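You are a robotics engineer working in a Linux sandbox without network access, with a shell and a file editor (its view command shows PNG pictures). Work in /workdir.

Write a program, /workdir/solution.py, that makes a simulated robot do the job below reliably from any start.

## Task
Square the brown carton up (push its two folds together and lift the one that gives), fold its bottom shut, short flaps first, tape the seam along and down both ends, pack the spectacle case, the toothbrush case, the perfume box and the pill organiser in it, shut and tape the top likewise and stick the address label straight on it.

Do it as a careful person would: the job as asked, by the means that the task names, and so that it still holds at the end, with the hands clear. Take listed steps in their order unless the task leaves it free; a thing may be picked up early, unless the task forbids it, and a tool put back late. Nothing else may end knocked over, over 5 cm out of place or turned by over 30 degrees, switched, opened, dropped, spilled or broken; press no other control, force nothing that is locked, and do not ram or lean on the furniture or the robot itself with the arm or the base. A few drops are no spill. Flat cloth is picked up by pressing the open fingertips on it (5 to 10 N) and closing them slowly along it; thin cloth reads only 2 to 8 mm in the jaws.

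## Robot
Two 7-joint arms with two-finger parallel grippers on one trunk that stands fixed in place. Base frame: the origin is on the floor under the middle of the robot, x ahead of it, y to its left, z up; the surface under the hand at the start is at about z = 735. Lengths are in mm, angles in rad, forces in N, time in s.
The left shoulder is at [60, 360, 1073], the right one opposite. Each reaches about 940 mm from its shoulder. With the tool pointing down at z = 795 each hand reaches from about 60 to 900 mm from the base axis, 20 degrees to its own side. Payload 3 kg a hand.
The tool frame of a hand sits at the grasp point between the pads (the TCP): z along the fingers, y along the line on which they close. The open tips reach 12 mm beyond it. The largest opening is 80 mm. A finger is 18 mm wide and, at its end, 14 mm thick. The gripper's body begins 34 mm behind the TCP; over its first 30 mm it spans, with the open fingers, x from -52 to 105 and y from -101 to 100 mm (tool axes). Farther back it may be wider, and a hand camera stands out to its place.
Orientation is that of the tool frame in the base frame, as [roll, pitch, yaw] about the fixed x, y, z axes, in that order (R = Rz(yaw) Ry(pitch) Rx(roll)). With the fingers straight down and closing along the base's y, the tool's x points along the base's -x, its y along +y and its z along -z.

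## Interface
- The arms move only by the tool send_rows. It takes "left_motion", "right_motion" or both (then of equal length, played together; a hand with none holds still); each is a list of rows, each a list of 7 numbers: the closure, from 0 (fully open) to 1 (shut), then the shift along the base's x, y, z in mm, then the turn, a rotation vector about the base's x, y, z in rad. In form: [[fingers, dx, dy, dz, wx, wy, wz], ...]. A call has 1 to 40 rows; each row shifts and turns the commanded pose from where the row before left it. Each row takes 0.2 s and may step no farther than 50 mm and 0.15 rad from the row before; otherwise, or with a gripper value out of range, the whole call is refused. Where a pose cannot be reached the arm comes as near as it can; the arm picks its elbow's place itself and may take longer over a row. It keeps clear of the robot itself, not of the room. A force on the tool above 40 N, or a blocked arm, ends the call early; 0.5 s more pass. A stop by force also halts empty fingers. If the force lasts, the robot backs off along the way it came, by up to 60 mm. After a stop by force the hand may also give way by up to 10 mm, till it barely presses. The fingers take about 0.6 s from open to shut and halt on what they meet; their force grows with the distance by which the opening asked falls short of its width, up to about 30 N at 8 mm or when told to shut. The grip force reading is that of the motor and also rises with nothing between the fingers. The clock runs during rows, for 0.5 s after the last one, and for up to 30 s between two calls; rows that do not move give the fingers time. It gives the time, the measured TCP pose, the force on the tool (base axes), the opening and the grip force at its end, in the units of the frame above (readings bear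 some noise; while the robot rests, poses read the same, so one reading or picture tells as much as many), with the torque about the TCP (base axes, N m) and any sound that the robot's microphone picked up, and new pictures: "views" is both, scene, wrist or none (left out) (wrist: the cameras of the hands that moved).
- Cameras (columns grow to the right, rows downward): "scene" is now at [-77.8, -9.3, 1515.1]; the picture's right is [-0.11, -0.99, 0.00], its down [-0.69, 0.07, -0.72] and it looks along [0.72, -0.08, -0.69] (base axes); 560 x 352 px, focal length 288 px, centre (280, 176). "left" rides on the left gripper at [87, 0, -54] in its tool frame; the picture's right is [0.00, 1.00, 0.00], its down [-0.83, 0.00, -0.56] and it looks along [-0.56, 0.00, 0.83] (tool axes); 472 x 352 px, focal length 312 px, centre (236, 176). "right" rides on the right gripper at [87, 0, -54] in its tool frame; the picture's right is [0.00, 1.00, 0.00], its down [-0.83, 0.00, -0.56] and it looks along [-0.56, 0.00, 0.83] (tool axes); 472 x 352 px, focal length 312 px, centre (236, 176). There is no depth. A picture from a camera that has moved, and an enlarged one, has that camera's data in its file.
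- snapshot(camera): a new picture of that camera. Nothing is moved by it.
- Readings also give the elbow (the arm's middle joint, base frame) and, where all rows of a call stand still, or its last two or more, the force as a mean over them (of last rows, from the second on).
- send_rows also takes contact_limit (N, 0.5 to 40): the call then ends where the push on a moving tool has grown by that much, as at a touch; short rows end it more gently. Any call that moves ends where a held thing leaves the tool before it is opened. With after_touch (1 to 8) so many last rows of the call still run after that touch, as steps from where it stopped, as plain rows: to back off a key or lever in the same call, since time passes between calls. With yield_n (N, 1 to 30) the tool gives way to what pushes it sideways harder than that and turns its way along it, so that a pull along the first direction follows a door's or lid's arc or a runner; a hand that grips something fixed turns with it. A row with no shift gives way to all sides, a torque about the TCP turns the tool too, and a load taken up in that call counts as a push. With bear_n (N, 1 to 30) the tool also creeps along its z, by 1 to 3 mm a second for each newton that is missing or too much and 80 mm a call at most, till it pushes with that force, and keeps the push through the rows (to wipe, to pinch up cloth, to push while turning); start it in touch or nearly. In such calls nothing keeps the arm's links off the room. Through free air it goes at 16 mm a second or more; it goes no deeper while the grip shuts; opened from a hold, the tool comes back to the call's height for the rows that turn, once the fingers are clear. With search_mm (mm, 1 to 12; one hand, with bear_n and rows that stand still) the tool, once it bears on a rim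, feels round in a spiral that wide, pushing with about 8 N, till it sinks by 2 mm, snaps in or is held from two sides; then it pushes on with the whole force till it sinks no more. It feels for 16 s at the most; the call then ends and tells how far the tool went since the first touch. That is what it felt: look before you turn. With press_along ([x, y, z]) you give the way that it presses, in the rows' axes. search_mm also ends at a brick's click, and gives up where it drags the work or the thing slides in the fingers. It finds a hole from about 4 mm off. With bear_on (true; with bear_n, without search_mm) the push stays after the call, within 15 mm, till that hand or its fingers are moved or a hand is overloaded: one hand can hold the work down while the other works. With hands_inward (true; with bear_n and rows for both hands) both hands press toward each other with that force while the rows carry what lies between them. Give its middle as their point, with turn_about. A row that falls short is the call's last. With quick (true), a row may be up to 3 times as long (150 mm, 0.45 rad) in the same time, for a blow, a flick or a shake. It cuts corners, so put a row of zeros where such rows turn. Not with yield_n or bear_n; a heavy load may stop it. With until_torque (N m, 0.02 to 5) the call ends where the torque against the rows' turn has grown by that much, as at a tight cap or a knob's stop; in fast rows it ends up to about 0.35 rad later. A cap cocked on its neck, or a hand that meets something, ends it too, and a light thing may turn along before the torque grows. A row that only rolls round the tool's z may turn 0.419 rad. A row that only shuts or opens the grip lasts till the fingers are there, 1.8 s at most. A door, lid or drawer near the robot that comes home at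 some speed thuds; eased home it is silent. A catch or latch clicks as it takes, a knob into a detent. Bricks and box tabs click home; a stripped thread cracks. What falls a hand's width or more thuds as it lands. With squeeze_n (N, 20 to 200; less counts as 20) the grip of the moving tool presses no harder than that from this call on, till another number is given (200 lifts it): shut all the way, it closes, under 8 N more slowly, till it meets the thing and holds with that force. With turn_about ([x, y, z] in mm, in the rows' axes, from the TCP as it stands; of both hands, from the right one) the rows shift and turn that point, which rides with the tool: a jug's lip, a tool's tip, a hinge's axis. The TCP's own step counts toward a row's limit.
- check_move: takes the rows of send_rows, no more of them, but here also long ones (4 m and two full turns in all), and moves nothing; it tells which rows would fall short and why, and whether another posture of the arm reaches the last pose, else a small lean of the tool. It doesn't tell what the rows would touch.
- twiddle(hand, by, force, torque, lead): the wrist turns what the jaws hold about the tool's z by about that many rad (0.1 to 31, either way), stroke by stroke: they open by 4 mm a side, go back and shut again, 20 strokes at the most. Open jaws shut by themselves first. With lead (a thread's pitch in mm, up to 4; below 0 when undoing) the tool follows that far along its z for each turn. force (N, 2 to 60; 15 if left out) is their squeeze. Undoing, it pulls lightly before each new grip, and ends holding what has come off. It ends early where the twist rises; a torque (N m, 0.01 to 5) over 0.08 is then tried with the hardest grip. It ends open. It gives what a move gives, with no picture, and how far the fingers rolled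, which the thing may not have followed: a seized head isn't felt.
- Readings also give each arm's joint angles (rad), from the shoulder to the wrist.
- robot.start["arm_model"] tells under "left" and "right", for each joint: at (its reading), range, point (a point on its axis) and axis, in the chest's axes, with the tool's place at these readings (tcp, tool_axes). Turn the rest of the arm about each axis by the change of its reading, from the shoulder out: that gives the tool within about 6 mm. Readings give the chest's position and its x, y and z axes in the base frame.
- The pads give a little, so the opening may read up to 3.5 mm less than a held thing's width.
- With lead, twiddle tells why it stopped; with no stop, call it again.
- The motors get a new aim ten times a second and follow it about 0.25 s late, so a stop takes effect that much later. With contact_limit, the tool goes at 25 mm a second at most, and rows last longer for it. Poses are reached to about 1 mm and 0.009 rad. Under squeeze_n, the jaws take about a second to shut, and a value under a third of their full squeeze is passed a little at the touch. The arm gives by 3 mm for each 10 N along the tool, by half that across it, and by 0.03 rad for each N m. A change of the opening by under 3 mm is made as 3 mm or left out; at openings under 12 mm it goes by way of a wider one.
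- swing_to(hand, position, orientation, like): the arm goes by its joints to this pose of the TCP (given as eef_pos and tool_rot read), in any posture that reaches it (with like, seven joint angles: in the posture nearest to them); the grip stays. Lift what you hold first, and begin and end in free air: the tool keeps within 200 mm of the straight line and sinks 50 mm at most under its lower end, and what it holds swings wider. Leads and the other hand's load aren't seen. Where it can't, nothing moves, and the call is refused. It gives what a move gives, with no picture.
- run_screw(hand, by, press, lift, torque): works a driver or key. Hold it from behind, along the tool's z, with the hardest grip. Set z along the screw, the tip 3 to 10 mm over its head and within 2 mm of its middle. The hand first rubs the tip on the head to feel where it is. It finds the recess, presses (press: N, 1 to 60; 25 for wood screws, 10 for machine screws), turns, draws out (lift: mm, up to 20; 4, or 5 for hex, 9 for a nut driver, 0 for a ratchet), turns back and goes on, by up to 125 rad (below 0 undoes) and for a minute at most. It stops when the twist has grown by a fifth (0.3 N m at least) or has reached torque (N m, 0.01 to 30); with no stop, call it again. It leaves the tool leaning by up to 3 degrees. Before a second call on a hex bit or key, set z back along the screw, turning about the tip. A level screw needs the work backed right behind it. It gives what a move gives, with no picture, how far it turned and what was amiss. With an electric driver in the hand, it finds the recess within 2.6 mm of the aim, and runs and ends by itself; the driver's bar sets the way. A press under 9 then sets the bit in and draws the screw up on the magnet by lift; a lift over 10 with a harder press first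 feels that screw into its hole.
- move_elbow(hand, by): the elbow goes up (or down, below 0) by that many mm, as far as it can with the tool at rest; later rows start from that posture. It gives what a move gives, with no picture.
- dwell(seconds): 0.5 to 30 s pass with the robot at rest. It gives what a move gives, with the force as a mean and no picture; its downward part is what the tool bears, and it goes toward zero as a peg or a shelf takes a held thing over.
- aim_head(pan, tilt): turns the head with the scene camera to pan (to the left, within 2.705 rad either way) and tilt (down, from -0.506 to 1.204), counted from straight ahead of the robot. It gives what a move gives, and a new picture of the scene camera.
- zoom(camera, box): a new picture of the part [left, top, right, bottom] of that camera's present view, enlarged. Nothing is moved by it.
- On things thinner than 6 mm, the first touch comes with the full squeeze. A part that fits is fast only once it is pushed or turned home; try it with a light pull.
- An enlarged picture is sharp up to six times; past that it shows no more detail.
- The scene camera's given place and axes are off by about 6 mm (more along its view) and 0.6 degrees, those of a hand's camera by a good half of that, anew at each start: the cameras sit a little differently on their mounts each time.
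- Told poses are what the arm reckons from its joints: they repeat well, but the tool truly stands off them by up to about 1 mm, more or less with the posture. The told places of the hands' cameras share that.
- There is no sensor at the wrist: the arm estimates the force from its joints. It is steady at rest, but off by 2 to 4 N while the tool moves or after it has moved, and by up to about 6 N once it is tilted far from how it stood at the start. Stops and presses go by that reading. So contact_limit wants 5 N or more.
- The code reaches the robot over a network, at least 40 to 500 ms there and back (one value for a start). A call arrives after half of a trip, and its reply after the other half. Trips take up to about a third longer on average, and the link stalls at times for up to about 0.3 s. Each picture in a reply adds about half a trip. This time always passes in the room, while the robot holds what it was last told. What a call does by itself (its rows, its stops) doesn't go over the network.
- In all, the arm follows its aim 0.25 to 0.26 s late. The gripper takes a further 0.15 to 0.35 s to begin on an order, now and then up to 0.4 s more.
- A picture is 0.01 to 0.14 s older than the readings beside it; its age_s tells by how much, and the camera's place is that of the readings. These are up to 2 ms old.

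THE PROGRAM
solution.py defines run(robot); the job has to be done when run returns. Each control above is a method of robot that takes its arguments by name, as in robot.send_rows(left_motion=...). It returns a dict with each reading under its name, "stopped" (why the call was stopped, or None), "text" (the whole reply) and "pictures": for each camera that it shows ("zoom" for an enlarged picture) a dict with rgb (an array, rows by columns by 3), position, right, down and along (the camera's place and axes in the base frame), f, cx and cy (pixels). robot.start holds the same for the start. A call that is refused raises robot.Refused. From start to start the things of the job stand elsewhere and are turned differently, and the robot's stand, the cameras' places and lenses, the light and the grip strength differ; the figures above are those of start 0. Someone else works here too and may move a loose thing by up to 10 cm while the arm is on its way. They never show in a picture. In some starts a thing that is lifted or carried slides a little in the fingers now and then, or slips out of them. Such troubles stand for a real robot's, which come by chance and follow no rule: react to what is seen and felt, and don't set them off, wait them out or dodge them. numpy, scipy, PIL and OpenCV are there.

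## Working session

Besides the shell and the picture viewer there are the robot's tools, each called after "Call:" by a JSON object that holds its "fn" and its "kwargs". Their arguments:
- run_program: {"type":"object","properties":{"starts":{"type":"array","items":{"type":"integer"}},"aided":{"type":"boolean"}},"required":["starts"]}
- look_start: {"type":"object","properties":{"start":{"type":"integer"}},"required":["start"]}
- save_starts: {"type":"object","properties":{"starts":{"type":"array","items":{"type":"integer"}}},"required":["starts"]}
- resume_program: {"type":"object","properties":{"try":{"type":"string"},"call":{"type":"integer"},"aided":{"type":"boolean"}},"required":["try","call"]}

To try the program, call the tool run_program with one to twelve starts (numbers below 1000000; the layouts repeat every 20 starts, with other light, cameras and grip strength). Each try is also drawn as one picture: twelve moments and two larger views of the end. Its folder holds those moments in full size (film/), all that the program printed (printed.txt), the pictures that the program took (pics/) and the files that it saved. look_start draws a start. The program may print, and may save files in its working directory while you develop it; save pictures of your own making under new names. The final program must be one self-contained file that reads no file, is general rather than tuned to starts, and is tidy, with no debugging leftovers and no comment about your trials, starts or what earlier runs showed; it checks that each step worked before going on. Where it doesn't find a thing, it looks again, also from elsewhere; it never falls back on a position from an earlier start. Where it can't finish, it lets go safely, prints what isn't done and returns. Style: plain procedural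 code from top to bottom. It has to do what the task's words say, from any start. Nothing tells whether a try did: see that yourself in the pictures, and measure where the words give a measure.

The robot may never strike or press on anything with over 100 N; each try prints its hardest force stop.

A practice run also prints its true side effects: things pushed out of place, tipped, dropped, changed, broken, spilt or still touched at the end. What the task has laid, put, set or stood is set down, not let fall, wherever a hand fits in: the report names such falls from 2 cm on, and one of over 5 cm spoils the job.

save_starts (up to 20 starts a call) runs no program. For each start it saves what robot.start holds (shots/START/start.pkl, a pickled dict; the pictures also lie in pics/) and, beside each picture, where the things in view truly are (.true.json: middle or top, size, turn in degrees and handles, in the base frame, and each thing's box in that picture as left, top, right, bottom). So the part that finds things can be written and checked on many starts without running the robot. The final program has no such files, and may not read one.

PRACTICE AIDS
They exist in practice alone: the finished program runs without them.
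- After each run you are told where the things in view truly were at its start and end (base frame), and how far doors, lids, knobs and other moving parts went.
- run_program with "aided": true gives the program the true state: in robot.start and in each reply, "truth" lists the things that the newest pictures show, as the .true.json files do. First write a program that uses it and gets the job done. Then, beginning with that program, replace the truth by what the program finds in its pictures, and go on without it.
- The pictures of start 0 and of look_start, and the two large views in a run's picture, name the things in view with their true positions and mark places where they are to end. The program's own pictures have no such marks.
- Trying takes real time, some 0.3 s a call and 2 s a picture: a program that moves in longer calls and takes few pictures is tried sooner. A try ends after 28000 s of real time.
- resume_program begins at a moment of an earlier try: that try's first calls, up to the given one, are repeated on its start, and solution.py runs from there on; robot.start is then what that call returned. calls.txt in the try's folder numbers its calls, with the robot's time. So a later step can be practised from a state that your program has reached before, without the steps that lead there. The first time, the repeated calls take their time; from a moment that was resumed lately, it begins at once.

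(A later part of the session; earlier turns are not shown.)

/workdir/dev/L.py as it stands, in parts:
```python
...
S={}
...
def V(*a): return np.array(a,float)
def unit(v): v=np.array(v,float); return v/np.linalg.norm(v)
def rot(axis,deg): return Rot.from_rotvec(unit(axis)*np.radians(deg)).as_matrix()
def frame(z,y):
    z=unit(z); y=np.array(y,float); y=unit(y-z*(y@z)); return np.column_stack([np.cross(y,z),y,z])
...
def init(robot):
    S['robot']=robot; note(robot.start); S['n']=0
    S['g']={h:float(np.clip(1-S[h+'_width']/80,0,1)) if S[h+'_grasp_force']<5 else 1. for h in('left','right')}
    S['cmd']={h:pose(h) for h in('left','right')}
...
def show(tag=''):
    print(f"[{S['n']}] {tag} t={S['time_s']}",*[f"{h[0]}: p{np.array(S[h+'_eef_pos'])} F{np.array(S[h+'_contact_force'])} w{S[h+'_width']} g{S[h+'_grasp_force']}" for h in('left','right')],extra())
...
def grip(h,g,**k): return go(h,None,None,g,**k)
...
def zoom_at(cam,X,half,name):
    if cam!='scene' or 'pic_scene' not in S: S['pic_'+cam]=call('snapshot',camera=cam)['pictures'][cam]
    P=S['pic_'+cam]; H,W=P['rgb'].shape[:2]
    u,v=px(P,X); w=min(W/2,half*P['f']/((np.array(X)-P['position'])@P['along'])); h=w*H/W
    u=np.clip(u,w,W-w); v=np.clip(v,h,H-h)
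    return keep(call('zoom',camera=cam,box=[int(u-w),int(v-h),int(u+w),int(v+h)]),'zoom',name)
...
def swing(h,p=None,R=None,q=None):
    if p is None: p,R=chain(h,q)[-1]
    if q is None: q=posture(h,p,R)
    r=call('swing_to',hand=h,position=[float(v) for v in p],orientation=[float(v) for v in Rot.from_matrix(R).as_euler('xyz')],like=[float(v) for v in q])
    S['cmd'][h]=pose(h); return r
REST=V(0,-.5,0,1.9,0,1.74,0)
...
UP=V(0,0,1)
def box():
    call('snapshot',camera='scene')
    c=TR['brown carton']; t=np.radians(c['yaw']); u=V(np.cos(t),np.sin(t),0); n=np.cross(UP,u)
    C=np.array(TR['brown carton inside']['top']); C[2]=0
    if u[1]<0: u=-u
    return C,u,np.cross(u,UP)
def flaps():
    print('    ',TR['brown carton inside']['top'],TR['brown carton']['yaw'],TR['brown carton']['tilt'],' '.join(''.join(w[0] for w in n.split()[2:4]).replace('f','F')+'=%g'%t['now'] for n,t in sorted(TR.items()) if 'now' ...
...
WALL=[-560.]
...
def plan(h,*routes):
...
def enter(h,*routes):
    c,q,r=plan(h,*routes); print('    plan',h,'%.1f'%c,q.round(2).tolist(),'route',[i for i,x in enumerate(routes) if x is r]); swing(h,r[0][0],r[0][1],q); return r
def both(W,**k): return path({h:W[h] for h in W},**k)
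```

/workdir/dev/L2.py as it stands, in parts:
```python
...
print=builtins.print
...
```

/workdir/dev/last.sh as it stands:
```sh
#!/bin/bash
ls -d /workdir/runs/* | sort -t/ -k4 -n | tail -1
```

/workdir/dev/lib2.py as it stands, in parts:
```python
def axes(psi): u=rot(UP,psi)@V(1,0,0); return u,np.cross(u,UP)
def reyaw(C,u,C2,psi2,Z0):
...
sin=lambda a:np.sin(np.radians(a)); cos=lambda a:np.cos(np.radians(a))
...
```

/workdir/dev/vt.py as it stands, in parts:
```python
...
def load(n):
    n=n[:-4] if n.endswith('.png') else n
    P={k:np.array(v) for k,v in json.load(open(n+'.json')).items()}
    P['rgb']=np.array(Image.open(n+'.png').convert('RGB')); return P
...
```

```bash
cd /workdir; for e in e12 e15 e17 e20 e23 e26 e33; do echo "#### $e"; cat dev/$e.py; done; cat dev/mk.sh dev/lg.sh dev/fake.py; ls runs | tail -30
```

```text
#### e12
def run(robot):
    init(robot)
    head(0,.72)
    c=np.array(TR['brown carton']['centre']); c[2]=0
    yaw=TR['brown carton']['yaw']+90
    Z=rot([0,0,1],yaw)
    yl=120; yr=-290; yd=-120; x=-3; G=.45; TIP=V(-9,0,12)
    def hands(A,C,ll,lr,Q=Z):
        RL=Q@rot([1,0,0],-ll)@frame([0,0,-1],[1,0,0]); RR=Q@rot([1,0,0],lr)@frame([0,0,-1],[-1,0,0])
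        return (A-RL@TIP,RL,G),(C-RR@TIP,RR,G)
    def two(*W,**k):
        W=[hands(c+Z@V(x,yl-dl,zl),c+Z@V(x,yr+dr,zr),6,8) for dl,zl,dr,zr in W]; path({'left':[w[0] for w in W],'right':[w[1] for w in W]},**k)
    push=lambda:(S['left_contact_force'][1]-S['right_contact_force'][1])/2
    two((-10,830,-10,830)); two((-10,750,-10,750),step=20)
    zt={}
    for h in('left','right'):
        by(h,[0,0,-20],step=1.5,contact_limit=6); p,R=pose(h); zt[h]=(p+R@V(9,0,12))[2]; show('table %.1f'%zt[h]); by(h,[0,0,3])
    hl=zt['left']+2.5; hr=zt['right']+8.5
    two((-10,hl,-10,hr),(7,hl,7,hr),step=4); print(push())
    def dia(th,pre):
        t,a=np.radians([th,th*.415])
        return 240*(1-np.cos(a))+pre,hl+240*np.sin(a)+1,170*(1-np.cos(t-a))+pre,hr+170*np.sin(t-a)-3
    two(dia(6,7),dia(12,7),dia(20,6),dia(28,5),step=5); print(push())
    two(dia(45,4),dia(60,3),step=10); print(push()); joints()
    dl,zl,dr,zr=dia(60,3); M=c+Z@V(x,(yl-dl+yr+dr)/2,(zl+zr)/2)
    def air(M,th,lean,roll,yaw):
        d=np.sqrt(240**2+170**2+2*240*170*np.cos(np.radians(th)))/2-2
        Q=rot([0,0,1],yaw)@rot([0,1,0],roll)
        return hands(M+Q@V(0,d,0),M+Q@V(0,-d,0),lean,lean,Q)
    def seq(a,b,n,tag,**k):
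        W=[air(a[0]+(b[0]-a[0])*s,*[u+(v-u)*s for u,v in zip(a[1:],b[1:])]) for s in np.arange(1,n+1)/n]
        path({'left':[w[0] for w in W],'right':[w[1] for w in W]},views='scene',**k); print(tag,'%.1f'%push()); carton(); joints(); return b
    k=(M,60,7,0,yaw)
    Y=c[1]-60; X=c[0]-30
    k=seq(k,(V(X-30,Y,940),75,50,0,0),16,'up')
    k=seq(k,(V(X-50,Y,950),85,90,0,0),12,'lean')
    k=seq(k,(V(X-50,Y,950),95,90,90,0),20,'roll')
    k=seq(k,(V(X,Y,900),126,90,90,0),14,'over')
    k=seq(k,(V(X,Y,874),126,90,90,0),5,'down')
    k=seq(k,(V(X,Y,874),60,90,90,0),25,'rel')
    path({h:[(S['cmd'][h][0]+V(0,0,200),None)] for h in('left','right')}); joints()
    for h in('left','right'): swing(h,q=REST)
    head(0,.72); zoom_at('scene',[X,Y,900],300,'a'); carton()
    for n in S['seen']:
        if 'carton' in n: print(TR[n])
#### e15
def run(robot):
    init(robot)
    C,u,v=box(); flaps(); call('dwell',seconds=30); C,u,v=box(); flaps()
    def tip(o,side,a,tau,rho=46):
        a,t=np.radians([a,tau]); z=-o*np.sin(t)-UP*np.cos(t); R=frame(z,np.cross(z,v*side))
        X=C+o*120+UP*918+rho*(-o*np.sin(a)+UP*np.cos(a))+(o*np.cos(a)+UP*np.sin(a))*(3.5+14*abs(np.cos(a+t)))-v*side*26
        return X-12*z,R,1.
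    O={'left':u,'right':-u}
    T=lambda a:np.interp(a,[-20,30,128],[14,20,32])
    def route(h,side):
        p,R,g=tip(O[h],side,-20,T(-20)); return [(p+UP*70,R,g)]+[tip(O[h],side,a,T(a)) for a in(-20,30,60,90,125)]
    side=min((1,-1),key=lambda s:sum(plan(h,route(h,s))[0] for h in O))
    for h in O: grip(h,1); enter(h,route(h,side))
    both({h:[route(h,side)[1]] for h in O},step=20); a0=-20
    for a in(10,30,60,90,110,128):
        both({h:[tip(O[h],side,x,T(x)) for x in np.linspace(a0,a,5)[1:]] for h in O},views='scene'); a0=a; show('a=%d'%a); flaps()
    zoom_at('scene',C+UP*900,250,'a'); joints()
    both({h:[tip(O[h],side,x,T(x)) for x in(110,90,70,50)]+[route(h,side)[0]] for h in O},views='scene'); flaps(); zoom_at('scene',C+UP*900,250,'b')
    call('dwell',seconds=10); snap('scene','x'); flaps()
#### e17
def axes(psi): u=rot(UP,psi)@V(1,0,0); return u,np.cross(u,UP)
def reyaw(C,u,C2,psi2,Z0):
    psi=np.degrees(np.arctan2(u[1],u[0])); opts={}
    for h in('left','right'):
        routes=[]
        for turn in((psi2-psi)%180,(psi2-psi)%180-180):
            for side in(1,-1):
                def at(s,dz=0):
                    uu,w=axes(psi+turn*s); return (C+(C2-C)*s+w*side*86.7+UP*(Z0+67+dz),frame(-UP,w))
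                r=[at(0,70)]+[at(s) for s in np.linspace(0,1,9)]+[at(1,70)]; routes+=[r,flipped(r)]
        opts[h]=(plan(h,*routes)[0],routes)
    h=min(opts,key=lambda h:opts[h][0]); grip(h,.4); r=enter(h,*opts[h][1])
    go(h,*r[1],step=20); grip(h,1); path({h:r[2:-1]},step=15,turn=.08); grip(h,.4); go(h,*r[-1]); swing(h,q=REST)
def closing(C,u,Z0):
    w=np.cross(u,UP); at=lambda a,b,c:C+u*a+w*b+UP*(Z0+c)
    def K(inner,gap,roll,depth=33,pitch=18):
        r,p=np.radians([roll,pitch]); d=w*np.cos(r)+UP*np.sin(r); z=-u*np.cos(p)-np.cross(d,u)*np.sign(np.cross(d,u)[2])*np.sin(p)
        return at(120-depth,*inner)+d*(gap+14)/2-12*z,frame(z,-d),1-gap/80
    z=w*np.sin(.35)-UP*np.cos(.35); RH=frame(z,np.cross(z,w)); TH=V(-9,54*np.sign(RH[:,1]@u),12)
    H=lambda depth,h:(at(depth-120,-5,h)-RH@TH,RH,0.)
    k=lambda depth,h:K((20,10.5+h),80,20,depth)
    KS=[k(-25,110),k(-15,48),k(33,45),k(33,20),k(33,-9)]
    HS=[H(-15,100),H(-15,48),H(33,45),H(33,20),H(33,-9)]
    KF=[K((20,1.5),g,20) for g in np.arange(76,31,-4)]
    flat=lambda depth,h:K((-47,h+12),80,0,depth,20)
    KO=[K((20,16),40,20),K((20,24),40,20,-20),flat(-20,40),flat(30,15),flat(30,-7)]
    RP=frame(-UP,np.cross(-UP,-u))
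    P=lambda b,h:(at(50,b,h+12),RP,0.)
    HP=[P(-57,120),P(-57,68)]+[P(40-(85-70*np.sin(a)+3.5*np.cos(a)),70*np.cos(a)+3.5*np.sin(a)) for a in np.radians([10,20,32,43])]+[P(0,33),P(0,3)]
    return at,KS,KF,KO,HS,HP,H,P
def close(C,u,Z0):
    at,KS,KF,KO,HS,HP,H,P=closing(C,u,Z0)
    for h in('left','right'): grip(h,0)
    enter('left',KS+KF+KO); enter('right',HS+[H(20,130)]+HP)
    for i in(4,): both({'left':KS[1:],'right':HS[1:]},step=10,views='scene'); show('short'); flaps()
    zoom_at('scene',at(0,0,0),250,'a1')
    path({'left':KF},step=40,views='scene'); show('long1'); flaps(); zoom_at('scene',at(0,0,0),250,'a2')
    path({'right':[H(31,15),H(20,130),HP[0],HP[1]]},step=30,views='scene'); show('over2'); flaps()
    path({'right':HP[2:-1]},step=8,views='scene'); show('long2'); flaps(); zoom_at('scene',at(0,0,0),250,'a3')
    path({'left':KO[:2]},step=10); path({'right':HP[-1:]},step=6,views='scene'); show('both'); flaps()
    path({'left':KO[2:4]},step=20); path({'left':KO[4:]},step=4,views='scene'); show('hold'); flaps()
    go('right',*P(0,130),views='scene'); show('held'); flaps(); swing('right',q=REST); zoom_at('scene',at(0,0,0),250,'a4'); joints()
def run0(robot):
    init(robot); WALL[0]=-600
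    for h in('left','right'): swing(h,q=REST)
    C,u,v=box(); C2=V(660,-60,0)
    reyaw(C,u,C2,122,921.5)
    C,u,v=box(); flaps()
    if 'Fake' in str(type(robot)): C,u=C2,axes(122)[0]
    close(C,u,921.5)
#### e20
sin=lambda a:np.sin(np.radians(a)); cos=lambda a:np.cos(np.radians(a))
def closing(C,u,Z0):
    w=np.cross(u,UP); at=lambda a,b,c:C+u*a+w*b+UP*(Z0+c)
    def K(depth,b,h,g,pitch,roll=0):
        x=UP*cos(roll)-w*sin(roll); z=-u*cos(pitch)-x*sin(pitch)
        return at(120-depth,b,h)-12*z,frame(z,np.cross(z,x)),g
    KS=[K(d,40,h+8.5,1,15) for d,h in[(-25,110),(-15,62),(0,62),(34,56),(34,25),(34,-8),(34,-8),(34,-8),(34,-8)]]
    z=w*sin(25)-UP*cos(25); RH=frame(z,np.cross(z,w)); TH=V(-9,-40*np.sign(RH[:,1]@u),12)
    HS=[(at(d-120,b,h)-RH@TH,RH,0.) for d,b,h in[(-15,10,110),(-15,10,62),(-3,10,62),(29,10,55),(52,6,35),(56,6,29),(63,2,11),(80,2,7),(80,2,-6)]]
    F=lambda a,g,d=33:K(d,85-68*sin(a)+1.75*cos(a),68*cos(a)+1.75*sin(a),g,8,a)
    KP=[K(-15,40,25,1,15),F(0,.4,-15),F(0,.4)]
    KF=[F(a,1) for a in np.linspace(0,62,9)[1:]]
    KO=[F(62,.75),F(62,.75,-20),K(-20,0,40,0,20),K(30,0,25,0,20),K(30,0,3,0,20)]
    RP=frame(-UP,np.cross(-UP,-u))
    P=lambda b,h:(at(50,b,h+12),RP,0.)
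    HU=[(HS[-1][0]-w*15+UP*25,RH,0.),(HS[-1][0]-w*15+UP*125,RH,0.)]
    HP=[P(-57,120),P(-57,68)]+[P(40-(85-70*sin(a)+3.5*cos(a)),70*cos(a)+3.5*sin(a)) for a in(10,20,32,43)]+[P(0,36),P(0,3)]
    return at,KS,KP,KF,KO,HS,HU,HP,P
def close(C,u,Z0):
    at,KS,KP,KF,KO,HS,HU,HP,P=closing(C,u,Z0)
    grip('left',1); grip('right',0)
    enter('left',KS+KP+KF+KO); enter('right',HS+HU+HP)
    both({'left':KS[1:6],'right':HS[1:6]},step=10,views='scene'); show('short'); flaps()
    path({'right':HS[6:]},step=6,views='scene'); show('short'); flaps()
    zoom_at('scene',at(0,0,0),250,'a1')
    path({'left':KP},step=20,views='scene'); grip('left',1,views='scene'); show('pinch'); flaps()
    for i in(0,2,5):
        path({'left':KF[i:i+2+(i>0)]},step=5,views='scene'); show('long1'); flaps()
        if S['stopped']: return
    zoom_at('scene',at(0,0,0),250,'a2')
    path({'right':HU+HP[:2]},step=30,views='scene'); show('over2'); flaps()
    path({'right':HP[2:-1]},step=8,views='scene'); show('long2'); flaps(); zoom_at('scene',at(0,0,0),250,'a3')
    if S['stopped']: return
    grip('left',.75); path({'left':KO[:2]},step=10); path({'right':HP[-1:]},step=6,views='scene'); show('both'); flaps()
    path({'left':KO[2:4]},step=20); path({'left':KO[4:]},step=4,views='scene'); show('hold'); flaps()
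    go('right',*P(0,130),views='scene'); show('held'); flaps(); swing('right',q=REST); zoom_at('scene',at(0,0,0),250,'a4'); joints()
#### e23
def run(robot):
    init(robot); WALL[0]=-600; S['g']['left']=0
    C,u,v=box(); w=v; Z0=921.5; at=lambda a,b,c:C+u*a+w*b+UP*(Z0+c)
    RP=frame(-UP,np.cross(-UP,-u)); P=lambda h:(at(-85,0,h+12),RP,0.)
    mid,side=holds(C,u,Z0)
    if 'Fake' in str(type(robot)):
        z=-u*cos(20)-UP*sin(20); enter('left',[(at(90,0,3)-12*z,frame(z,np.cross(z,UP)))])
    grip('right',0); enter('right',[P(120),P(0)]); go('right',*P(10)); go('right',*P(-1),step=3); show('H')
    OBST.append((C+UP*830,u,V(124,89,95)))
    W=[(-170,60,-25),(-160,-55,-25),(-132,-55,-25),(-132,13,-25),(-50,12,-15),(0,12,-10),(60,12,0),(110,12,25),(133,13,48),(132,-55,52),(132,-55,33),(170,0,33)]
    route=[gunpose(C,u,Z0,*x) for x in W]; c,qg,_=plan('right',route); OTHER['left']=[]
    by('left',[0,0,20]); by('left',u*80+UP*100); OTHER['left']=[sweep('right',qg,route,True)]; c,qs,_=plan('left',[side(0)]); OTHER['left']=[]; print('plan side',c,qs.round(2))
    top=(mid(120)[0]+u*60+w*40,mid(0)[1]); q=track('left',qs,dense([x[:2] for x in[side(0),side(35),mid(35),mid(0),top]]))[-1,0]; swing('left',*top,q)
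    path({'left':[mid(30),mid(4)]},step=20); bear('left'); show('K'); flaps(); joints()
    go('right',*P(130)); swing('right',q=REST); flaps()
    g=dict(yaw=-87,handles=[[809,-446,764]])
    G=rot(UP,g['yaw']); Hd=np.array(g['handles'][0]); R=G@RG; P=Hd+G@V(46,0,0)
    grip('right',.4)
    enter('right',[(P+UP*150,R),(P,R)])
    go('right',P+UP*16,R,step=20); go('right',P-UP*6,R,contact_limit=6,step=2); show('palm')
    grip('right',1); show('shut'); tcp=G.T@(pose('right')[0]-Hd); print(tcp)
    by('right',[0,0,10],step=3); by('right',[0,0,300],step=25)
    gp=lambda s,h,t:gunpose(C,u,921.5,s,h,t,tcp)
    enter('right',[gp(-190,140,-25)]+route); go('right',*gp(-170,60,-25),step=25); joints('right'); head(0,.72); zoom_at('scene',C+UP*950,330,'a'); show('start')
    if 'Fake' in str(type(robot)): tape(C,u,tcp)
def tape(C,u,tcp):
    gp=lambda s,h,t:gunpose(C,u,921.5,s,h,t,tcp); mid,side=holds(C,u,921.5)
    n=[0]
    def to(*W,pic=False,**k):
        path({'right':[gp(*x) for x in W]},views='scene',**{'step':8,'turn':.06,**k})
        p,R=pose('right'); X=p+R@RG.T@(V(236,-33,0)-tcp)-C; F=np.array(S['right_contact_force'])
        print(W[-1],'roller %.0f %.0f F %.1f %.1f T %.2f'%(X@u,X[2]-921.5,F@u,F[2],S['right_ft_torque']@np.cross(u,UP)),'w',S['right_width'],'L',S['left_contact_force'][2],extra()); flaps(); others()
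        if pic: n[0]+=1; gun(); zoom_at('scene',C+UP*940,260,'a%d'%n[0])
    to((-160,-55,-25),step=20); to((-146,-55,-25)); to((-131,-55,-25),step=3)
    to((-132,-30,-25)); to((-132,0,-25)); to((-131,9,-25),(-124,14,-25),(-110,13,-22),pic=True)
    to((-80,12,-18)); to((-50,12,-15),pic=True)
    by('left',[0,0,35],step=15,views='scene'); flaps(); path({'left':[side(35),side(3)]},step=25); bear('left'); show('side'); flaps()
    to((0,12,-10),pic=True); to((60,12,0)); to((110,12,25),pic=True)
    to((123,13,40),(131,9,48),(133,0,52),pic=True); to((132,-25,52));  to((132,-55,52),pic=True)
    to((132,-55,42)); to((132,-55,33),pic=True); to((170,-45,33),pic=True); joints('right')
#### e26
def run(robot):
    init(robot); WALL[0]=-600; S['g']['left']=0
    C,u,v=box(); w=v; bear('left'); tcp=V(45.7,0,.8)
    gp=lambda s,h,t:gunpose(C,u,921.5,s,h,t,tcp); mid,side=holds(C,u,921.5)
    def to(*W,**k):
        path({'right':[gp(*x) for x in W]},**{'step':8,'turn':.06,**k})
        p,R=pose('right'); X=p+R@RG.T@(V(236,-33,0)-tcp)-C; F=np.array(S['right_contact_force'])
        print(W[-1],'roller %.0f %.0f F %.1f %.1f T %.2f'%(X@u,X[2]-921.5,F@u,F[2],S['right_ft_torque']@np.cross(u,UP)),'w',S['right_width'],'L',S['left_contact_force'][2],extra())
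    t=-38
    to((-160,-65,t),step=20); to((-146,-65,t)); to((-127,-65,t),step=3); flaps()
    to((-127,-35,t)); to((-128,-5,t)); to((-129,7,t),(-124,12,t+4),(-110,12,-28))
    to((-80,11,-18)); to((-50,11,-15))
    by('left',[0,0,35],step=15); path({'left':[side(35),side(3)]},step=25); bear('left')
    to((0,11,-10),(60,11,0),(110,11,25),step=12)
    to((123,12,40),(130,8,48),(130,0,52)); to((128,-40,54));  to((128,-80,56))
    for t in(52,48,44,40): to((131,-80,t))
    to((170,-70,40),(170,60,33),step=20,views='scene'); flaps()
    by('left',UP*60+w*40); swing('left',q=REST)
    path({'right':[gp(100,120,10),gp(-100,120,-10),gp(-190,140,-25)]},step=30)
    G=rot(UP,-87); P=V(809,-446,764)+G@tcp; R=G@RG; OBST.append((C+UP*830,u,V(124,89,95)))
    enter('right',[(P+UP*300,R),(P,R)]); go('right',P+UP*12,R,step=25); go('right',P-UP*6,R,contact_limit=6,step=2); show('down'); grip('right',.4); by('right',UP*150)
    P=cam_pose(C+u*123+UP*890,-u-UP*.6,np.cross(-u,UP),220); swing('left',*P); snap('left','a1')
    P=cam_pose(C-u*123+UP*890,u-UP*.8,np.cross(u,UP),240); swing('right',*P); snap('right','a2'); head(0,.72); zoom_at('scene',C+UP*900,200,'a3'); flaps()
#### e33
def run(robot):
    init(robot); WALL[0]=-600; S['g']['left']=0
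    C,u,v=box(); w=v; bear('left'); tcp=V(45.7,0,.8)
    gp=lambda s,h,t:gunpose(C,u,921.5,s,h,t,tcp); mid,side=holds(C,u,921.5)
    def to(*W,quiet=False,**k):
        path({'right':[gp(*x) for x in W]},**{'step':8,'turn':.06,**k})
        p,R=pose('right'); X=p+R@RG.T@(V(236,-33,0)-tcp)-C; F=np.array(S['right_contact_force'])
        if not quiet or 'heard' in S['text']: print(W[-1],'roller %.1f %.0f F %.1f %.1f T %.2f'%(X@u,X[2]-921.5,F@u,F[2],S['right_ft_torque']@np.cross(u,UP)),'w',S['right_width'],extra())
        return 'snap' in S['text']
    to((-160,70,0),step=20,turn=.12)
    q0=V(1.35,.75,-1.5,1.8,1.86,.91,-1.52); swing('right',*gp(-160,70,0),q0)
    to((-150,-60,0),step=20); to((-140,-60,0))
    for i in range(6): to((-133+i,-60+8*i,0),step=3)
    to((-128,-5,0)); to((-129,7,0),(-124,11,0),(-110,11,0),(-60,11,0))
    by('left',[0,0,35],step=15); path({'left':[side(35),side(3)]},step=25); bear('left')
    to((60,11,15),(115,11,38),step=12); to((123,11,48),(129,7,55),(129,0,55))
    for i in range(1,7): to((129+i,-10*i,55),step=5)
    to((175,-50,50)); to((175,40,50),step=20); to((175,80,50))
    by('left',UP*60+w*40); swing('left',q=PARK)
    G=rot(UP,-87); P=V(809,-446,764)+G@tcp; R=G@RG; OBST.append((C+UP*830,u,V(124,89,95)))
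    swing('right',*gp(-160,110,0),q0); enter('right',[(P+UP*300,R),(P,R)])
    go('right',P+UP*12,R,step=25); go('right',P-UP*6,R,contact_limit=6,step=2); grip('right',.4); by('right',UP*150)
    C,u,v=box(); walls(C,u,921.5); flaps()
#!/bin/bash
cat /workdir/dev/lib0.py /workdir/dev/lib1.py "$@" > /workdir/solution.py
#!/bin/bash
cd $(/workdir/dev/last.sh); cat log.txt | cut -c1-600 | sed 's/ w0.0 g[12].\..//g; s/ [bFlr][bt]=-\?0\b\( \|$\)/ /g; s/ [bFlr][bt]=-\?0\b\( \|$\)/ /g; s/  */ /g' | if [ "$1" = r ]; then sed 's/ l: p.* r: / /'; elif [ "$1" = l ]; then sed 's/ r: p\[[^]]*\] F\[[^]]*\]\( w[0-9.]* g[0-9.]*\)\?//'; else cat; fi; grep -A12 Traceback printed.txt | tail -6
"""offline kinematic stand-in: python3 dev/fake.py script [Cx Cy psi]"""
import sys,builtins,os,numpy as np
from scipy.spatial.transform import Rotation as Rot
class Fake:
    class Refused(Exception): pass
    def __init__(s,M,truth=None,q=None):
        s.M=M; s.q=q or {h:M['REST'].copy() for h in('left','right')}; s.cmd={h:M['chain'](h,s.q[h])[-1] for h in s.q}; s.g={h:0. for h in s.q}; s.truth=truth; s.t=0; s.n=0; s.start=s.state(); s.warn=[]
    def state(s,stop=None):
        r={'time_s':round(s.t,1),'stopped':stop,'text':'','truth':s.truth}
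        P=dict(rgb=np.zeros((352,560,3),np.uint8),position=np.array([-78,0,1515.]),right=np.array([0,-1,0.]),down=np.array([-.69,0,-.72]),along=np.array([.72,0,-.69]),f=288,cx=280,cy=176)
        r['pictures']={k:P for k in('scene','left','right','zoom')}
        for h in s.q:
            p,R=s.M['chain'](h,s.q[h])[-1]
            r.update({h+'_eef_pos':p,h+'_tool_rot':Rot.from_matrix(R).as_euler('xyz'),h+'_contact_force':[0,0,0],h+'_ft_torque':[0,0,0],h+'_width':80*(1-s.g[h]),h+'_grasp_force':0,h+'_joint angles':list(s.q[h])})
        return r
    def send_rows(s,left_motion=None,right_motion=None,**k):
        s.n+=1; M=s.M; T={}
        for h,rows in(('left',left_motion),('right',right_motion)):
            if not rows: continue
            P=[]
            for r in rows:
                p,R=s.cmd[h]; s.cmd[h]=(p+r[1:4],Rot.from_rotvec(r[4:]).as_matrix()@R); P.append(s.cmd[h]); s.g[h]=r[0]
            Q=M['track'](h,s.q[h],P)[:,0]; s.q[h]=Q[-1]; T[h]=Q
            miss=np.linalg.norm(M['chain'](h,Q)[-1][0]-np.array([p for p,R in P]),axis=1).max()
            m=np.minimum(Q-M['LIM'][:,0],M['LIM'][:,1]-Q).min(0); m[3]=min(m[3],Q[:,3].min()-.4)
            y=M['ymin'](Q).min() if h=='right' else 0
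            if miss>2 or m.min()<.12 or y<M['WALL'][0]: s.say('call %d %s miss %.0f joint %d margin %.2f ymin %d'%(s.n,h,miss,m.argmin()+1,m.min(),y))
            n=len(rows)
        s.t+=.2*n+.5
        B={h:M['balls'](h,T[h] if h in T else s.q[h][None]) for h in s.q}
        d=np.linalg.norm(B['left'][:,:,None]-B['right'][:,None],axis=-1)-M['RAD'][:,None]-M['RAD']
        if d.min()<15: s.say('call %d arms %.0f balls %s'%(s.n,d.min(),np.unravel_index(d.argmin(),d.shape)[1:]))
        return s.state()
    def say(s,t): s.warn.append(t); builtins.print('  !!',t)
    def swing_to(s,hand,position,orientation,like):
        s.n+=1; s.t+=3; s.q[hand]=np.array(like); s.cmd[hand]=s.M['chain'](hand,s.q[hand])[-1]; return s.state()
    def __getattr__(s,name):
        def f(**k): s.n+=1; return s.state()
        return f
if __name__=='__main__':
    src=''.join(open('/workdir/dev/'+f).read() for f in('lib0.py','lib1.py'))+''.join(open(f).read() for f in sys.argv[1].split(','))
    M={}; exec(src,M); M['print']=lambda *a:builtins.print(*a) if 'plan' in str(a[0]) else None
    x,y,psi=map(float,sys.argv[2:5]); os.chdir('/tmp')
    T=[dict(name='brown carton',centre=[x,y,871],yaw=psi,tilt=90),dict(name='brown carton inside',top=[x,y,916])]
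    M['run'](Fake(M,T))
020_start14
021_start14
022_start14
023_start14
024_start14
025_start14
026_start14
027_start14
028_start14
029_start14
030_start14
031_start14
032_start14
033_start14
034_start14
035_start14
036_start14
037_start14
038_start14
039_start14
040_start14
041_start14
042_start14
043_start14
044_start14
045_start14
046_start4
047_start14
048_start14
049_start14
```

View /workdir/start0/pics/000_scene.png

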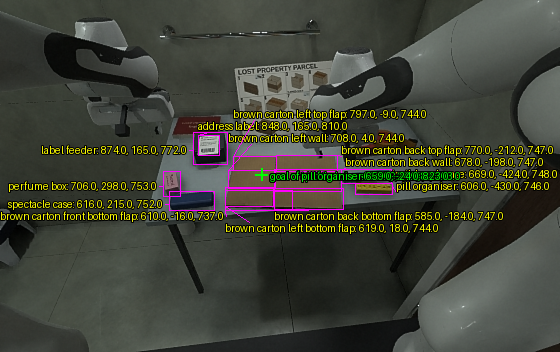

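```bash
cd /workdir; cat dev/L2.py; cat > /tmp/a.py <<'E'
import json,glob
for s in range(20):
    T=json.load(open(glob.glob(f'/workdir/shots/{s}/**/*scene.true.json',recursive=True)[0]))
    T=T['things'] if isinstance(T,dict) else T
    d={t['name']:t for t in T}
    f=lambda n:'%4d %4d %4d'%(*d[n]['centre'][:2],d[n]['yaw']) if n in d else '      -       '
    print('%2d'%s,*[f(n) for n in('brown carton','spectacle case','perfume box','toothbrush case','pill organiser','red tape gun','label feeder')],sep=' |')
E
python3 /tmp/a.py
```

```text
import builtins
exec(''.join(open('/workdir/dev/'+f).read() for f in('lib0.py','lib1.py','lib2.py')))
print=builtins.print
for h in('left','right'): S[h+'_joint angles']=REST
 0 | 703  -30  -99 | 616  215  -89 | 706  298 -166 | 669 -424  -88 | 606 -430   81 |      -        | 874  165  -89
 1 | 689   52  -82 | 638  292  -79 | 745  278   81 | 706 -333  -93 | 620 -339  113 | 830 -394  -89 | 897  314 -108
 2 | 698   14  -77 | 678  262  -82 | 797  283  127 | 794 -379  -77 | 706 -405  109 |      -        | 924  250  -89
 3 | 737   53  -90 | 622  313  -88 | 723  221  -14 | 692 -372  -92 | 617 -357  -93 |      -        | 863  313  -90
 4 | 705   61  -91 | 610  357  -79 | 723  288 -150 | 692 -372  -92 | 628 -419  -95 |      -        |      -       
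 5 | 659   58  -89 | 626  357  -88 | 719  303  -91 | 686 -412   80 | 605 -299  -81 |      -        |      -       
 6 |      -        | 710  220 -112 | 781  355 -163 | 742 -467  -99 | 658 -460   71 |      -        |      -       
 7 | 737  -47  -90 | 641  293   -9 | 734  127  114 | 705 -534  -80 | 622 -515 -107 |      -        | 863  213  -90
 8 | 750  -22  -89 | 754  335  -20 | 745  177 -102 | 756 -414  -89 | 652 -378 -102 |      -        |      -       
 9 | 737   53  -90 | 595  297  -89 | 735  301  102 | 692 -372  -92 | 617 -357  -93 | 846 -396  -80 |      -       
10 | 691  -17  -85 | 685  354  160 | 740  189   49 | 740 -427  -84 | 671 -442  -92 |      -        | 927  304  -96
11 | 681   51  -87 | 734  364  178 | 700  249 -137 | 699 -358  -94 | 641 -369  -93 | 817 -394  -89 |      -       
12 | 739   56  -95 | 617  334   74 | 715  367   70 | 646 -363  -89 | 583 -393  -78 |      -        | 834  267  -99
13 | 737 -147  -90 | 622  113  -88 | 723  136  121 | 694 -624  -83 | 632 -601   93 |      -        | 863  113  -90
14 | 713  -28  -93 | 615  276   95 | 703  228  -72 | 673 -465  -82 | 591 -396   77 |      -        | 840  199  -93
15 |      -        | 770  271  172 | 840  164   66 | 809 -458  -89 | 714 -547  -65 |      -        |      -       
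16 | 737   53  -90 | 622  313  -88 | 729  304  129 | 692 -372  -92 | 603 -428  126 | 846 -396  -80 | 863  313  -90
17 | 671   37  -75 | 600  315  -87 | 745  358  -38 | 694 -362  -98 | 601 -351  -98 |      -        | 912  331  -92
18 | 684   21  -76 | 659  221 -175 | 638  381   96 | 705 -421   69 | 597 -389  -77 |      -        | 865  317 -104
19 |      -        | 617  146  -92 | 752  290  -64 | 732 -461 -107 | 619 -421   76 |      -        |      -       
```

```bash
cd /workdir; cat > dev/lib3.py <<'E'
def fliproute(h,C,u,C2,u2,sign,pitch=18,mid=0):
    """poses of one hand: approach, squeeze, lift, roll, set down, release"""
    psi,psi2=[np.degrees(np.arctan2(x[1],x[0])) for x in(u,u2)]
    def at(M,psi,roll,p,gap):
        a=axes(psi)[0]; o=a*(1 if h=='left' else -1); z=-o*cos(p)-UP*sin(p)
        x=rot(a,roll)@-UP; x=unit(x-z*(x@z))
        return M+o*(123.5+gap+9*sin(p))-12*z,frame(z,np.cross(z,x)),0.
    A,B=C+UP*853,C2+UP*805; M=(C+C2)/2+UP*920; m=(psi+psi2)/2+mid
    r=[at(A+UP*80,psi,0,pitch,40),at(A,psi,0,pitch,15),at(A,psi,0,pitch,-3),at(A+UP*15,psi,0,pitch,-3),at(M,m,0,0,-3)]
    r+=[at(M,m,sign*x,0,-3) for x in range(15,181,15)]
    return r+[at(B+UP*15,psi2,180,pitch,-3),at(B,psi2,180,pitch,-3),at(B,psi2,180,pitch,20),at(B+UP*80,psi2,180,pitch,45)]
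E
cat > /tmp/a.py <<'E'
exec(open('/workdir/dev/L2.py').read()); exec(open('/workdir/dev/lib3.py').read())
for h in('left','right'): S[h+'_joint angles']=REST
for C,wall in(((680,-77),-530),((700,-180),-730),((660,-54),-560),((740,-77),-530)):
  WALL[0]=wall
  for psi,psi2,mid in((125,125,0),(125,125,-25),(125,100,-10)):
    C3=V(*C,0); u=axes(psi)[0]; u2=axes(psi2)[0]
    for sign in(1,-1):
        o=[plan(h,fliproute(h,C3,u,C3,u2,sign,mid=mid)) for h in('left','right')]
        print(C,psi,psi2,mid,sign,*['%.1f %s'%(x[0],None if x[1] is None else x[1].round(1)) for x in o])
E
python3 /tmp/a.py
```

```text
(680, -77) 125 125 0 1 1.2 [ 0.6  0.2 -0.2  2.4  2.4  0.8 -2.7] 1000000000.0 None
(680, -77) 125 125 0 -1 182.5 [-1.1  1.7  1.3  2.2 -2.6  0.3  0.8] 1000000000.0 None
(680, -77) 125 125 -25 1 1.2 [ 0.6  0.2 -0.2  2.4  2.4  0.8 -2.7] 1000000000.0 None
(680, -77) 125 125 -25 -1 116.1 [-1.1  1.7  1.3  2.2 -2.6  0.3  0.8] 1000000000.0 None
(680, -77) 125 100 -10 1 1.2 [ 0.6  0.2 -0.2  2.4  2.4  0.8 -2.7] 1000000000.0 None
(680, -77) 125 100 -10 -1 155.3 [-1.1  1.7  1.3  2.2 -2.6  0.3  0.8] 1000000000.0 None
(700, -180) 125 125 0 1 2.5 [ 0.3  0.4  0.3  2.1  2.5  0.6 -2.9] 1000000000.0 None
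(700, -180) 125 125 0 -1 147.5 [-0.7  1.5  1.3  2.  -2.8  0.3  1.3] 1000000000.0 None
(700, -180) 125 125 -25 1 1.9 [ 0.3  0.4  0.3  2.1  2.5  0.6 -2.9] 1000000000.0 None
(700, -180) 125 125 -25 -1 104.6 [-0.8  1.7  1.4  2.  -2.7  0.3  1. ] 1000000000.0 None
(700, -180) 125 100 -10 1 1.8 [ 0.3  0.4  0.3  2.1  2.5  0.6 -2.9] 1000000000.0 None
(700, -180) 125 100 -10 -1 268.8 [ 1.6  0.7 -1.   2.2  2.6  1.  -2.3] 1000000000.0 None
(660, -54) 125 125 0 1 1.1 [ 0.7  0.2 -0.3  2.4  2.4  0.9 -2.7] 1000000000.0 None
(660, -54) 125 125 0 -1 185.4 [-1.2  1.7  1.3  2.3 -2.6  0.3  0.7] 1000000000.0 None
(660, -54) 125 125 -25 1 1.2 [ 0.3  0.2  0.1  2.4  2.4  0.8 -2.8] 1000000000.0 None
(660, -54) 125 125 -25 -1 124.5 [-1.2  1.7  1.3  2.3 -2.6  0.3  0.7] 1000000000.0 None
(660, -54) 125 100 -10 1 1.2 [ 0.3  0.2  0.1  2.4  2.4  0.8 -2.8] 1000000000.0 None
(660, -54) 125 100 -10 -1 158.8 [-1.2  1.7  1.3  2.3 -2.6  0.3  0.7] 1000000000.0 None
(740, -77) 125 125 0 1 1.2 [ 0.6  0.4 -0.2  2.2  2.3  0.8 -2.6] 1000000000.0 None
(740, -77) 125 125 0 -1 49.5 [-0.8  1.4  1.4  2.3  0.2 -0.5 -1.7] 1000000000.0 None
(740, -77) 125 125 -25 1 1.3 [ 0.3  0.4  0.   2.2  2.3  0.8 -2.7] 1000000000.0 None
(740, -77) 125 125 -25 -1 170.6 [-0.8  1.6  1.5  2.3  0.5 -0.5 -2. ] 1000000000.0 None
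(740, -77) 125 100 -10 1 1.3 [ 0.3  0.4  0.   2.2  2.3  0.8 -2.7] 1000000000.0 None
(740, -77) 125 100 -10 -1 164.9 [-0.8  1.6  1.5  2.3  0.5 -0.5 -2. ] 1000000000.0 None
```

```bash
cd /workdir; cat > dev/lib3.py <<'E'
def yaw_of(u): return np.degrees(np.arctan2(u[1],u[0]))
def fliproute(h,C,u,C2,A2,sign,pitch=15):
    """poses of one hand: approach, squeeze, lift, roll, set down, release"""
    A1=yaw_of(u)-32.8
    def at(M,A,roll,p,gap):
        a=axes(A)[0]; o=a*(1 if h=='left' else -1); z=-o*cos(p)-UP*sin(p)
        x=rot(a,roll)@-UP; x=unit(x-z*(x@z))
        return M+o*(135.3+gap+9*sin(p))-12*z,frame(z,np.cross(z,x)),.55
    A,B=C+UP*855,C2+UP*803; M=(C+C2)/2+UP*945; m=(A1+A2)/2; k=-3
    r=[at(A+UP*80,A1,0,pitch,50),at(A,A1,0,pitch,30),at(A,A1,0,pitch,k),at(A+UP*15,A1,0,pitch,k),at(M,m,0,0,k)]
    r+=[at(M,m,sign*x,0,k) for x in range(15,181,15)]
    return r+[at(B+UP*15,A2,180,pitch,k),at(B,A2,180,pitch,k),at(B,A2,180,pitch,35),at(B+UP*80,A2,180,pitch,55)]
E
cat > /tmp/a.py <<'E'
exec(open('/workdir/dev/L2.py').read()); exec(open('/workdir/dev/lib3.py').read())
for C,wall in(((680,-77),-530),((700,-180),-730),((660,-54),-560),((720,-77),-530)):
  WALL[0]=wall
  for psi,A2 in((125,92),(130,100),(125,80)):
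    C3=V(*C,0); u=axes(psi)[0]
    for sign in(1,-1):
        o=[plan(h,fliproute(h,C3,u,C3,A2,sign)) for h in('left','right')]
        print(C,psi,A2,sign,*['%.1f %s'%(x[0],None if x[1] is None else x[1].round(1)) for x in o])
E
python3 /tmp/a.py
```

```text
(680, -77) 125 92 1 1.5 [-0.   0.6  0.1  1.9  1.5  1.2 -2.4] 10.1 [-0.1  0.7 -0.1  1.7  1.3  1.6 -2.4]
(680, -77) 125 92 -1 177.1 [-0.9  1.2  1.3  2.   0.4  0.6 -1.9] 337.7 [ 0.7  1.3 -1.3  1.7  2.2  2.3 -2.3]
(680, -77) 130 100 1 1.5 [ 0.1  0.5  0.   2.   1.6  1.2 -2.5] 9.9 [ 0.7  1.4 -1.3  1.6  2.3  2.4 -2.3]
(680, -77) 130 100 -1 153.0 [-1.   1.2  1.3  2.1  0.4  0.4 -1.9] 331.9 [ 2.  -1.7 -1.6  1.6 -0.4  1.2 -1.5]
(680, -77) 125 80 1 1.6 [-0.   0.6  0.1  1.9  1.5  1.2 -2.4] 29.8 [-0.1  0.7 -0.1  1.7  1.3  1.6 -2.4]
(680, -77) 125 80 -1 204.5 [-0.9  1.3  1.3  2.   0.3  0.6 -1.9] 333.4 [ 0.7  1.3 -1.3  1.7  2.2  2.3 -2.3]
(700, -180) 125 92 1 1.7 [ 0.8  0.8 -0.6  1.7  1.9  1.4 -2.3] 1.6 [-0.3  0.8 -0.   1.5  1.1  1.7 -2.4]
(700, -180) 125 92 -1 173.0 [-0.7  1.3  1.2  1.8  0.4  0.5 -1.9] 218.0 [-1.2  1.3  1.2  1.6  0.1  1.2 -1.8]
(700, -180) 130 100 1 1.6 [ 0.2  0.6  0.1  1.8  1.7  1.  -2.4] 1.7 [-0.3  0.9  0.   1.3  1.1  1.8 -2.3]
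(700, -180) 130 100 -1 144.3 [-0.7  1.3  1.3  1.9  0.5  0.3 -1.9] 235.5 [-1.1  1.4  1.3  1.4 -0.   1.4 -1.8]
(700, -180) 125 80 1 2.1 [ 0.8  0.8 -0.6  1.7  1.9  1.4 -2.3] 1.5 [-0.3  0.8 -0.   1.5  1.1  1.7 -2.4]
(700, -180) 125 80 -1 205.2 [-0.7  1.3  1.3  1.8  0.2  0.4 -1.8] 200.6 [-1.1  1.3  1.2  1.6  0.2  1.2 -1.9]
(660, -54) 125 92 1 1.7 [-0.4  0.6  0.6  2.   1.3  1.1 -2.4] 1.6 [ 0.3  0.7 -0.5  1.8  1.5  1.7 -2.5]
(660, -54) 125 92 -1 175.6 [-1.   1.2  1.3  2.1  0.4  0.6 -1.9] 325.5 [-1.2  1.5  1.4  1.9 -0.2  0.9 -1.6]
(660, -54) 130 100 1 1.7 [ 0.8  0.6 -0.7  2.1  1.8  1.5 -2.5] 1.5 [ 0.   0.7 -0.2  1.7  1.3  1.6 -2.4]
(660, -54) 130 100 -1 152.5 [-1.1  1.2  1.3  2.2  0.4  0.4 -1.9] 296.5 [ 2.  -1.6 -1.7  1.8 -0.3  1.1 -1.6]
(660, -54) 125 80 1 1.7 [-0.4  0.6  0.6  2.   1.3  1.1 -2.4] 2.1 [-0.3  0.6  0.2  1.8  1.2  1.4 -2.4]
(660, -54) 125 80 -1 202.3 [-1.   1.3  1.3  2.1  0.3  0.6 -1.9] 318.8 [ 0.8  1.2 -1.3  1.8  2.1  2.3 -2.4]
(720, -77) 125 92 1 1.7 [-0.3  0.7  0.5  1.7  1.2  1.1 -2.3] 1.7 [ 0.1  0.8 -0.4  1.5  1.5  1.7 -2.4]
(720, -77) 125 92 -1 184.9 [-0.8  1.2  1.2  1.8  0.3  0.6 -1.9] 323.4 [ 0.6  1.3 -1.2  1.6  2.2  2.2 -2.3]
(720, -77) 130 100 1 1.7 [ 0.7  0.7 -0.7  1.9  1.9  1.5 -2.4] 1.8 [ 0.   0.9 -0.3  1.3  1.4  1.8 -2.3]
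(720, -77) 130 100 -1 162.5 [-0.9  1.3  1.3  1.9  0.4  0.5 -1.9] 305.4 [ 2.2 -1.7 -1.6  1.4 -0.3  1.2 -1.6]
(720, -77) 125 80 1 2.1 [-0.3  0.7  0.5  1.7  1.2  1.1 -2.3] 2.4 [ 0.1  0.8 -0.4  1.5  1.5  1.7 -2.4]
(720, -77) 125 80 -1 213.6 [-0.9  1.3  1.3  1.8  0.2  0.6 -1.8] 314.2 [ 0.6  1.3 -1.2  1.6  2.2  2.2 -2.3]
```

```bash
cd /workdir; cat > dev/e34.py <<'E'
def splay(C,u,Z0,to=130):
    w=np.cross(u,UP)
    def tip(o,a,lean,rho=55):
        z=-o*sin(lean)-UP*cos(lean); R=frame(z,np.cross(z,o))
        n=-o*cos(a)+UP*sin(a); X=C+o*85+UP*Z0+rho*(o*sin(a)+UP*cos(a))+n*9*abs(cos(a+lean))
        return X-12*z,R,1.
    O={'left':w,'right':-w}; T=lambda a:np.interp(a,[0,60,130],[10,0,15])
    def route(h):
        p,R,g=tip(O[h],-10,T(-10),65); return [(p+UP*70,R,g),(p,R,g)]+[tip(O[h],a,T(a),np.interp(a,[0,60],[65,55])) for a in(15,30,45,60,75,90,110,to)]
    for h in O: grip(h,1); enter(h,route(h))
    for i in(1,3,5,7,8,9):
        both({h:route(h)[max(1,i-1) if i<8 else i:i+1] for h in O},views='scene',step=12); show('i=%d'%i); flaps()
    zoom_at('scene',C+UP*830,250,'a2')
    both({h:[route(h)[k] for k in(8,7,5)]+[(route(h)[5][0]+UP*120,None)] for h in O},views='scene'); flaps()
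def run(robot):
    init(robot); WALL[0]=-560
    for h in('left','right'): swing(h,q=REST)
    C,u,v=box(); flaps()
    W={h:fliproute(h,C,u,C,92,1) for h in('left','right')}
    for h in W: grip(h,.55); enter(h,W[h])
    part=lambda i,j,**k:(both({h:W[h][i:j] for h in W},views='scene',**k),show('%d'%j),flaps())
    part(1,2,step=20); part(2,3,step=4); part(3,5,step=8,turn=.04); part(5,11); zoom_at('scene',C+UP*930,300,'a1'); part(11,17); part(17,18,step=10,turn=.04); part(18,19,step=3); part(19,21,step=8)
    for h in W: swing(h,q=REST)
    C,u,v=box(); flaps(); reyaw(C,u,V(700,-130,0),125,839.5); C,u,v=box(); flaps()
    splay(C,u,839.5)
    for h in W: swing(h,q=REST)
    zoom_at('scene',C+UP*830,250,'a3'); box(); flaps()
E
dev/mk.sh dev/lib2.py dev/lib3.py dev/e34.py; python3 dev/fake.py dev/lib2.py,dev/lib3.py,dev/e34.py 663 -54 125; tail -2 runs/049_start14/calls.txt
```

```text
    plan left 1.6 [-0.4, 0.59, 0.53, 1.96, 1.29, 1.09, -2.41] route [0]
    plan right 1.4 [-0.24, 0.61, 0.12, 1.81, 1.22, 1.44, -2.41] route [0]
    plan right 0.2 [0.43, 0.23, 0.02, 2.02, -0.01, 0.89, 1.41] route [6]
    plan left 267.3 [-0.05, 1.2, 1.23, 0.93, -0.9, 1.57, -1.73] route [0]
    plan right 0.1 [0.52, 0.21, -0.07, 2.09, 0.07, 0.68, -0.21] route [0]
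  !! call 38 left miss 9 joint 4 margin -0.14 ymin 0
  !! call 39 left miss 93 joint 4 margin -0.15 ymin 0
  !! call 41 left miss 7 joint 4 margin -0.42 ymin 0
142 324.0 s swing_to
143 324.1 s snapshot<string>:151: UserWarning: Gimbal lock detected. Setting third angle to zero since it is not possible to uniquely determine all angles.
```

Call:
{"fn": "resume_program", "kwargs": {"try": "049_start14", "call": 143, "aided": true}}

```text
start 14: the program crashed; ended at 396 s after 33 calls; force stops 0; side effects: none; picture: runs/050_start14/film.png
truly, at the start (base frame, mm): brown carton middle [713.0, -28.0, 737.0], turned -93.0 degrees; spectacle case middle [615.0, 276.0, 752.0], turned 95.0 degrees; brown carton inside top [668.0, -26.0, 823.0], turned -93.0 degrees; toothbrush case middle [673.0, -465.0, 748.0], turned -82.0 degrees; perfume box middle [703.0, 228.0, 753.0], turned -72.0 degrees; pill organiser middle [591.0, -396.0, 746.0], turned 77.0 degrees; address label middle [814.0, 200.0, 810.0], turned -93.0 degrees; brown carton back bottom flap middle [611.0, -193.0, 747.0], turned to 0.0 degrees (shut 90.0, open 0.0); brown carton back wall middle [705.0, -197.0, 747.0], turned to 178.0 degrees (shut 90.0, open 0.0); label feeder middle [840.0, 199.0, 772.0], turned -93.0 degrees; brown carton left bottom flap middle [625.0, 12.0, 744.0], turned to 0.0 degrees (shut 90.0, open 0.0); brown carton front bottom flap middle [619.0, -23.0, 737.0], turned to 0.0 degrees (shut 90.0, open 0.0); brown carton left wall middle [714.0, 7.0, 744.0], turned to 2.0 degrees (shut 90.0, open 0.0); brown carton back top flap middle [798.0, -202.0, 747.0], turned to 0.0 degrees (shut 90.0, open 0.0); brown carton left top flap middle [804.0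, 3.0, 744.0], turned to 0.0 degrees (shut 90.0, open 0.0); brown carton front top flap middle [806.0, -32.0, 737.0], turned to 0.0 degrees (shut 90.0, open 0.0)
truly, at the end (base frame, mm): brown carton middle [769.0, -80.0, 787.0], turned -55.0 degrees; spectacle case middle [615.0, 276.0, 752.0], turned 95.0 degrees; toothbrush case middle [673.0, -465.0, 748.0], turned -82.0 degrees; perfume box middle [703.0, 228.0, 753.0], turned -72.0 degrees; pill organiser middle [591.0, -396.0, 746.0], turned 77.0 degrees; address label middle [814.0, 200.0, 810.0], turned -93.0 degrees; brown carton front top flap middle [769.0, -79.0, 881.0], turned to -0.2 degrees (shut 90.0, open 0.0); brown carton left top flap middle [629.0, -30.0, 877.0], turned to 1.3 degrees (shut 90.0, open 0.0); brown carton back top flap middle [627.0, -179.0, 881.0], turned to 0.1 degrees (shut 90.0, open 0.0); brown carton left wall middle [628.0, -29.0, 787.0], turned to 89.8 degrees (shut 90.0, open 0.0); brown carton right top flap middle [768.0, -229.0, 877.0], turned to 0.1 degrees (shut 90.0, open 0.0); brown carton left bottom flap middle [653.0, -65.0, 741.0], turned to 89.9 degrees (shut 90.0, open 0.0); brown carton front bottom flap middle [734.0, -104.0, 737.0], turned to 90.2 degrees (shut 90.0, open 0.0); brown carton back wall middle [627.0, -179.0, 787.0], turned to 90.2 degrees (shut 90.0, open 0.0); brown carton back bottom flap middle [662.0, -154.0, 737.0], turned to 90.2 degrees (shut 90.0, open 0.0); brown carton right wall middle [767.0, -229.0, 787.0], turned to 89.8 degrees (shut 90.0, open 0.0)
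truly, parts that move: brown carton back bottom flap turns from 90 (shut) to 0 (open) degrees: 0 at the start, 0 to 90.3 on the way, 90.2 at the end; brown carton back wall turns from 90 (shut) to 0 (open) degrees: 178 at the start, 90.1 to 178 on the way, 90.2 at the end; brown carton left bottom flap turns from 90 (shut) to 0 (open) degrees: 0 at the start, 0 to 90 on the way, 89.9 at the end; brown carton front bottom flap turns from 90 (shut) to 0 (open) degrees: 0 at the start, 0 to 90.3 on the way, 90.2 at the end; brown carton left wall turns from 90 (shut) to 0 (open) degrees: 2 at the start, 2 to 89.9 on the way, 89.8 at the end; brown carton back top flap turns from 90 (shut) to 0 (open) degrees: 0 at the start, 0 to 2 on the way, 0.1 at the end; brown carton left top flap turns from 90 (shut) to 0 (open) degrees: 0 at the start, 0 to 1.3 on the way, 1.3 at the end; brown carton front top flap turns from 90 (shut) to 0 (open) degrees: 0 at the start, -0.3 to 0.2 on the way, -0.2 at the end
Traceback (most recent call last):
  File "solution.py", line 304, in run
    splay(C,u,839.5)
    ~~~~~^^^^^^^^^^^
  File "solution.py", line 289, in splay
    for h in O: grip(h,1); enter(h,route(h))
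                           ~~~~~^^^^^^^^^^^^
  File "solution.py", line 201, in enter
    c,q,r=plan(h,*routes); print('    plan',h,'%.1f'%c,q.round(2).tolist(),'route',[i for i,x in enumerate(routes) if x is r]); swing(h,r[0][0],r[0][1],q); return r
                                                                                                                                ~~~~~^^^^^^^^^^^^^^^^^^^^^
  File "solution.py", line 144, in swing
    r=call('swing_to',hand=h,position=[float(v) for v in p],orientation=[float(v) for v in Rot.from_matrix(R).as_euler('xyz')],like=[float(v) for v in q])
  File "solution.py", line 151, in call
    r=note(getattr(S['robot'],name)(**k))
           ~~~~~~~~~~~~~~~~~~~~~~~~^^^^^
Refused: it found no way there; nothing moved
```

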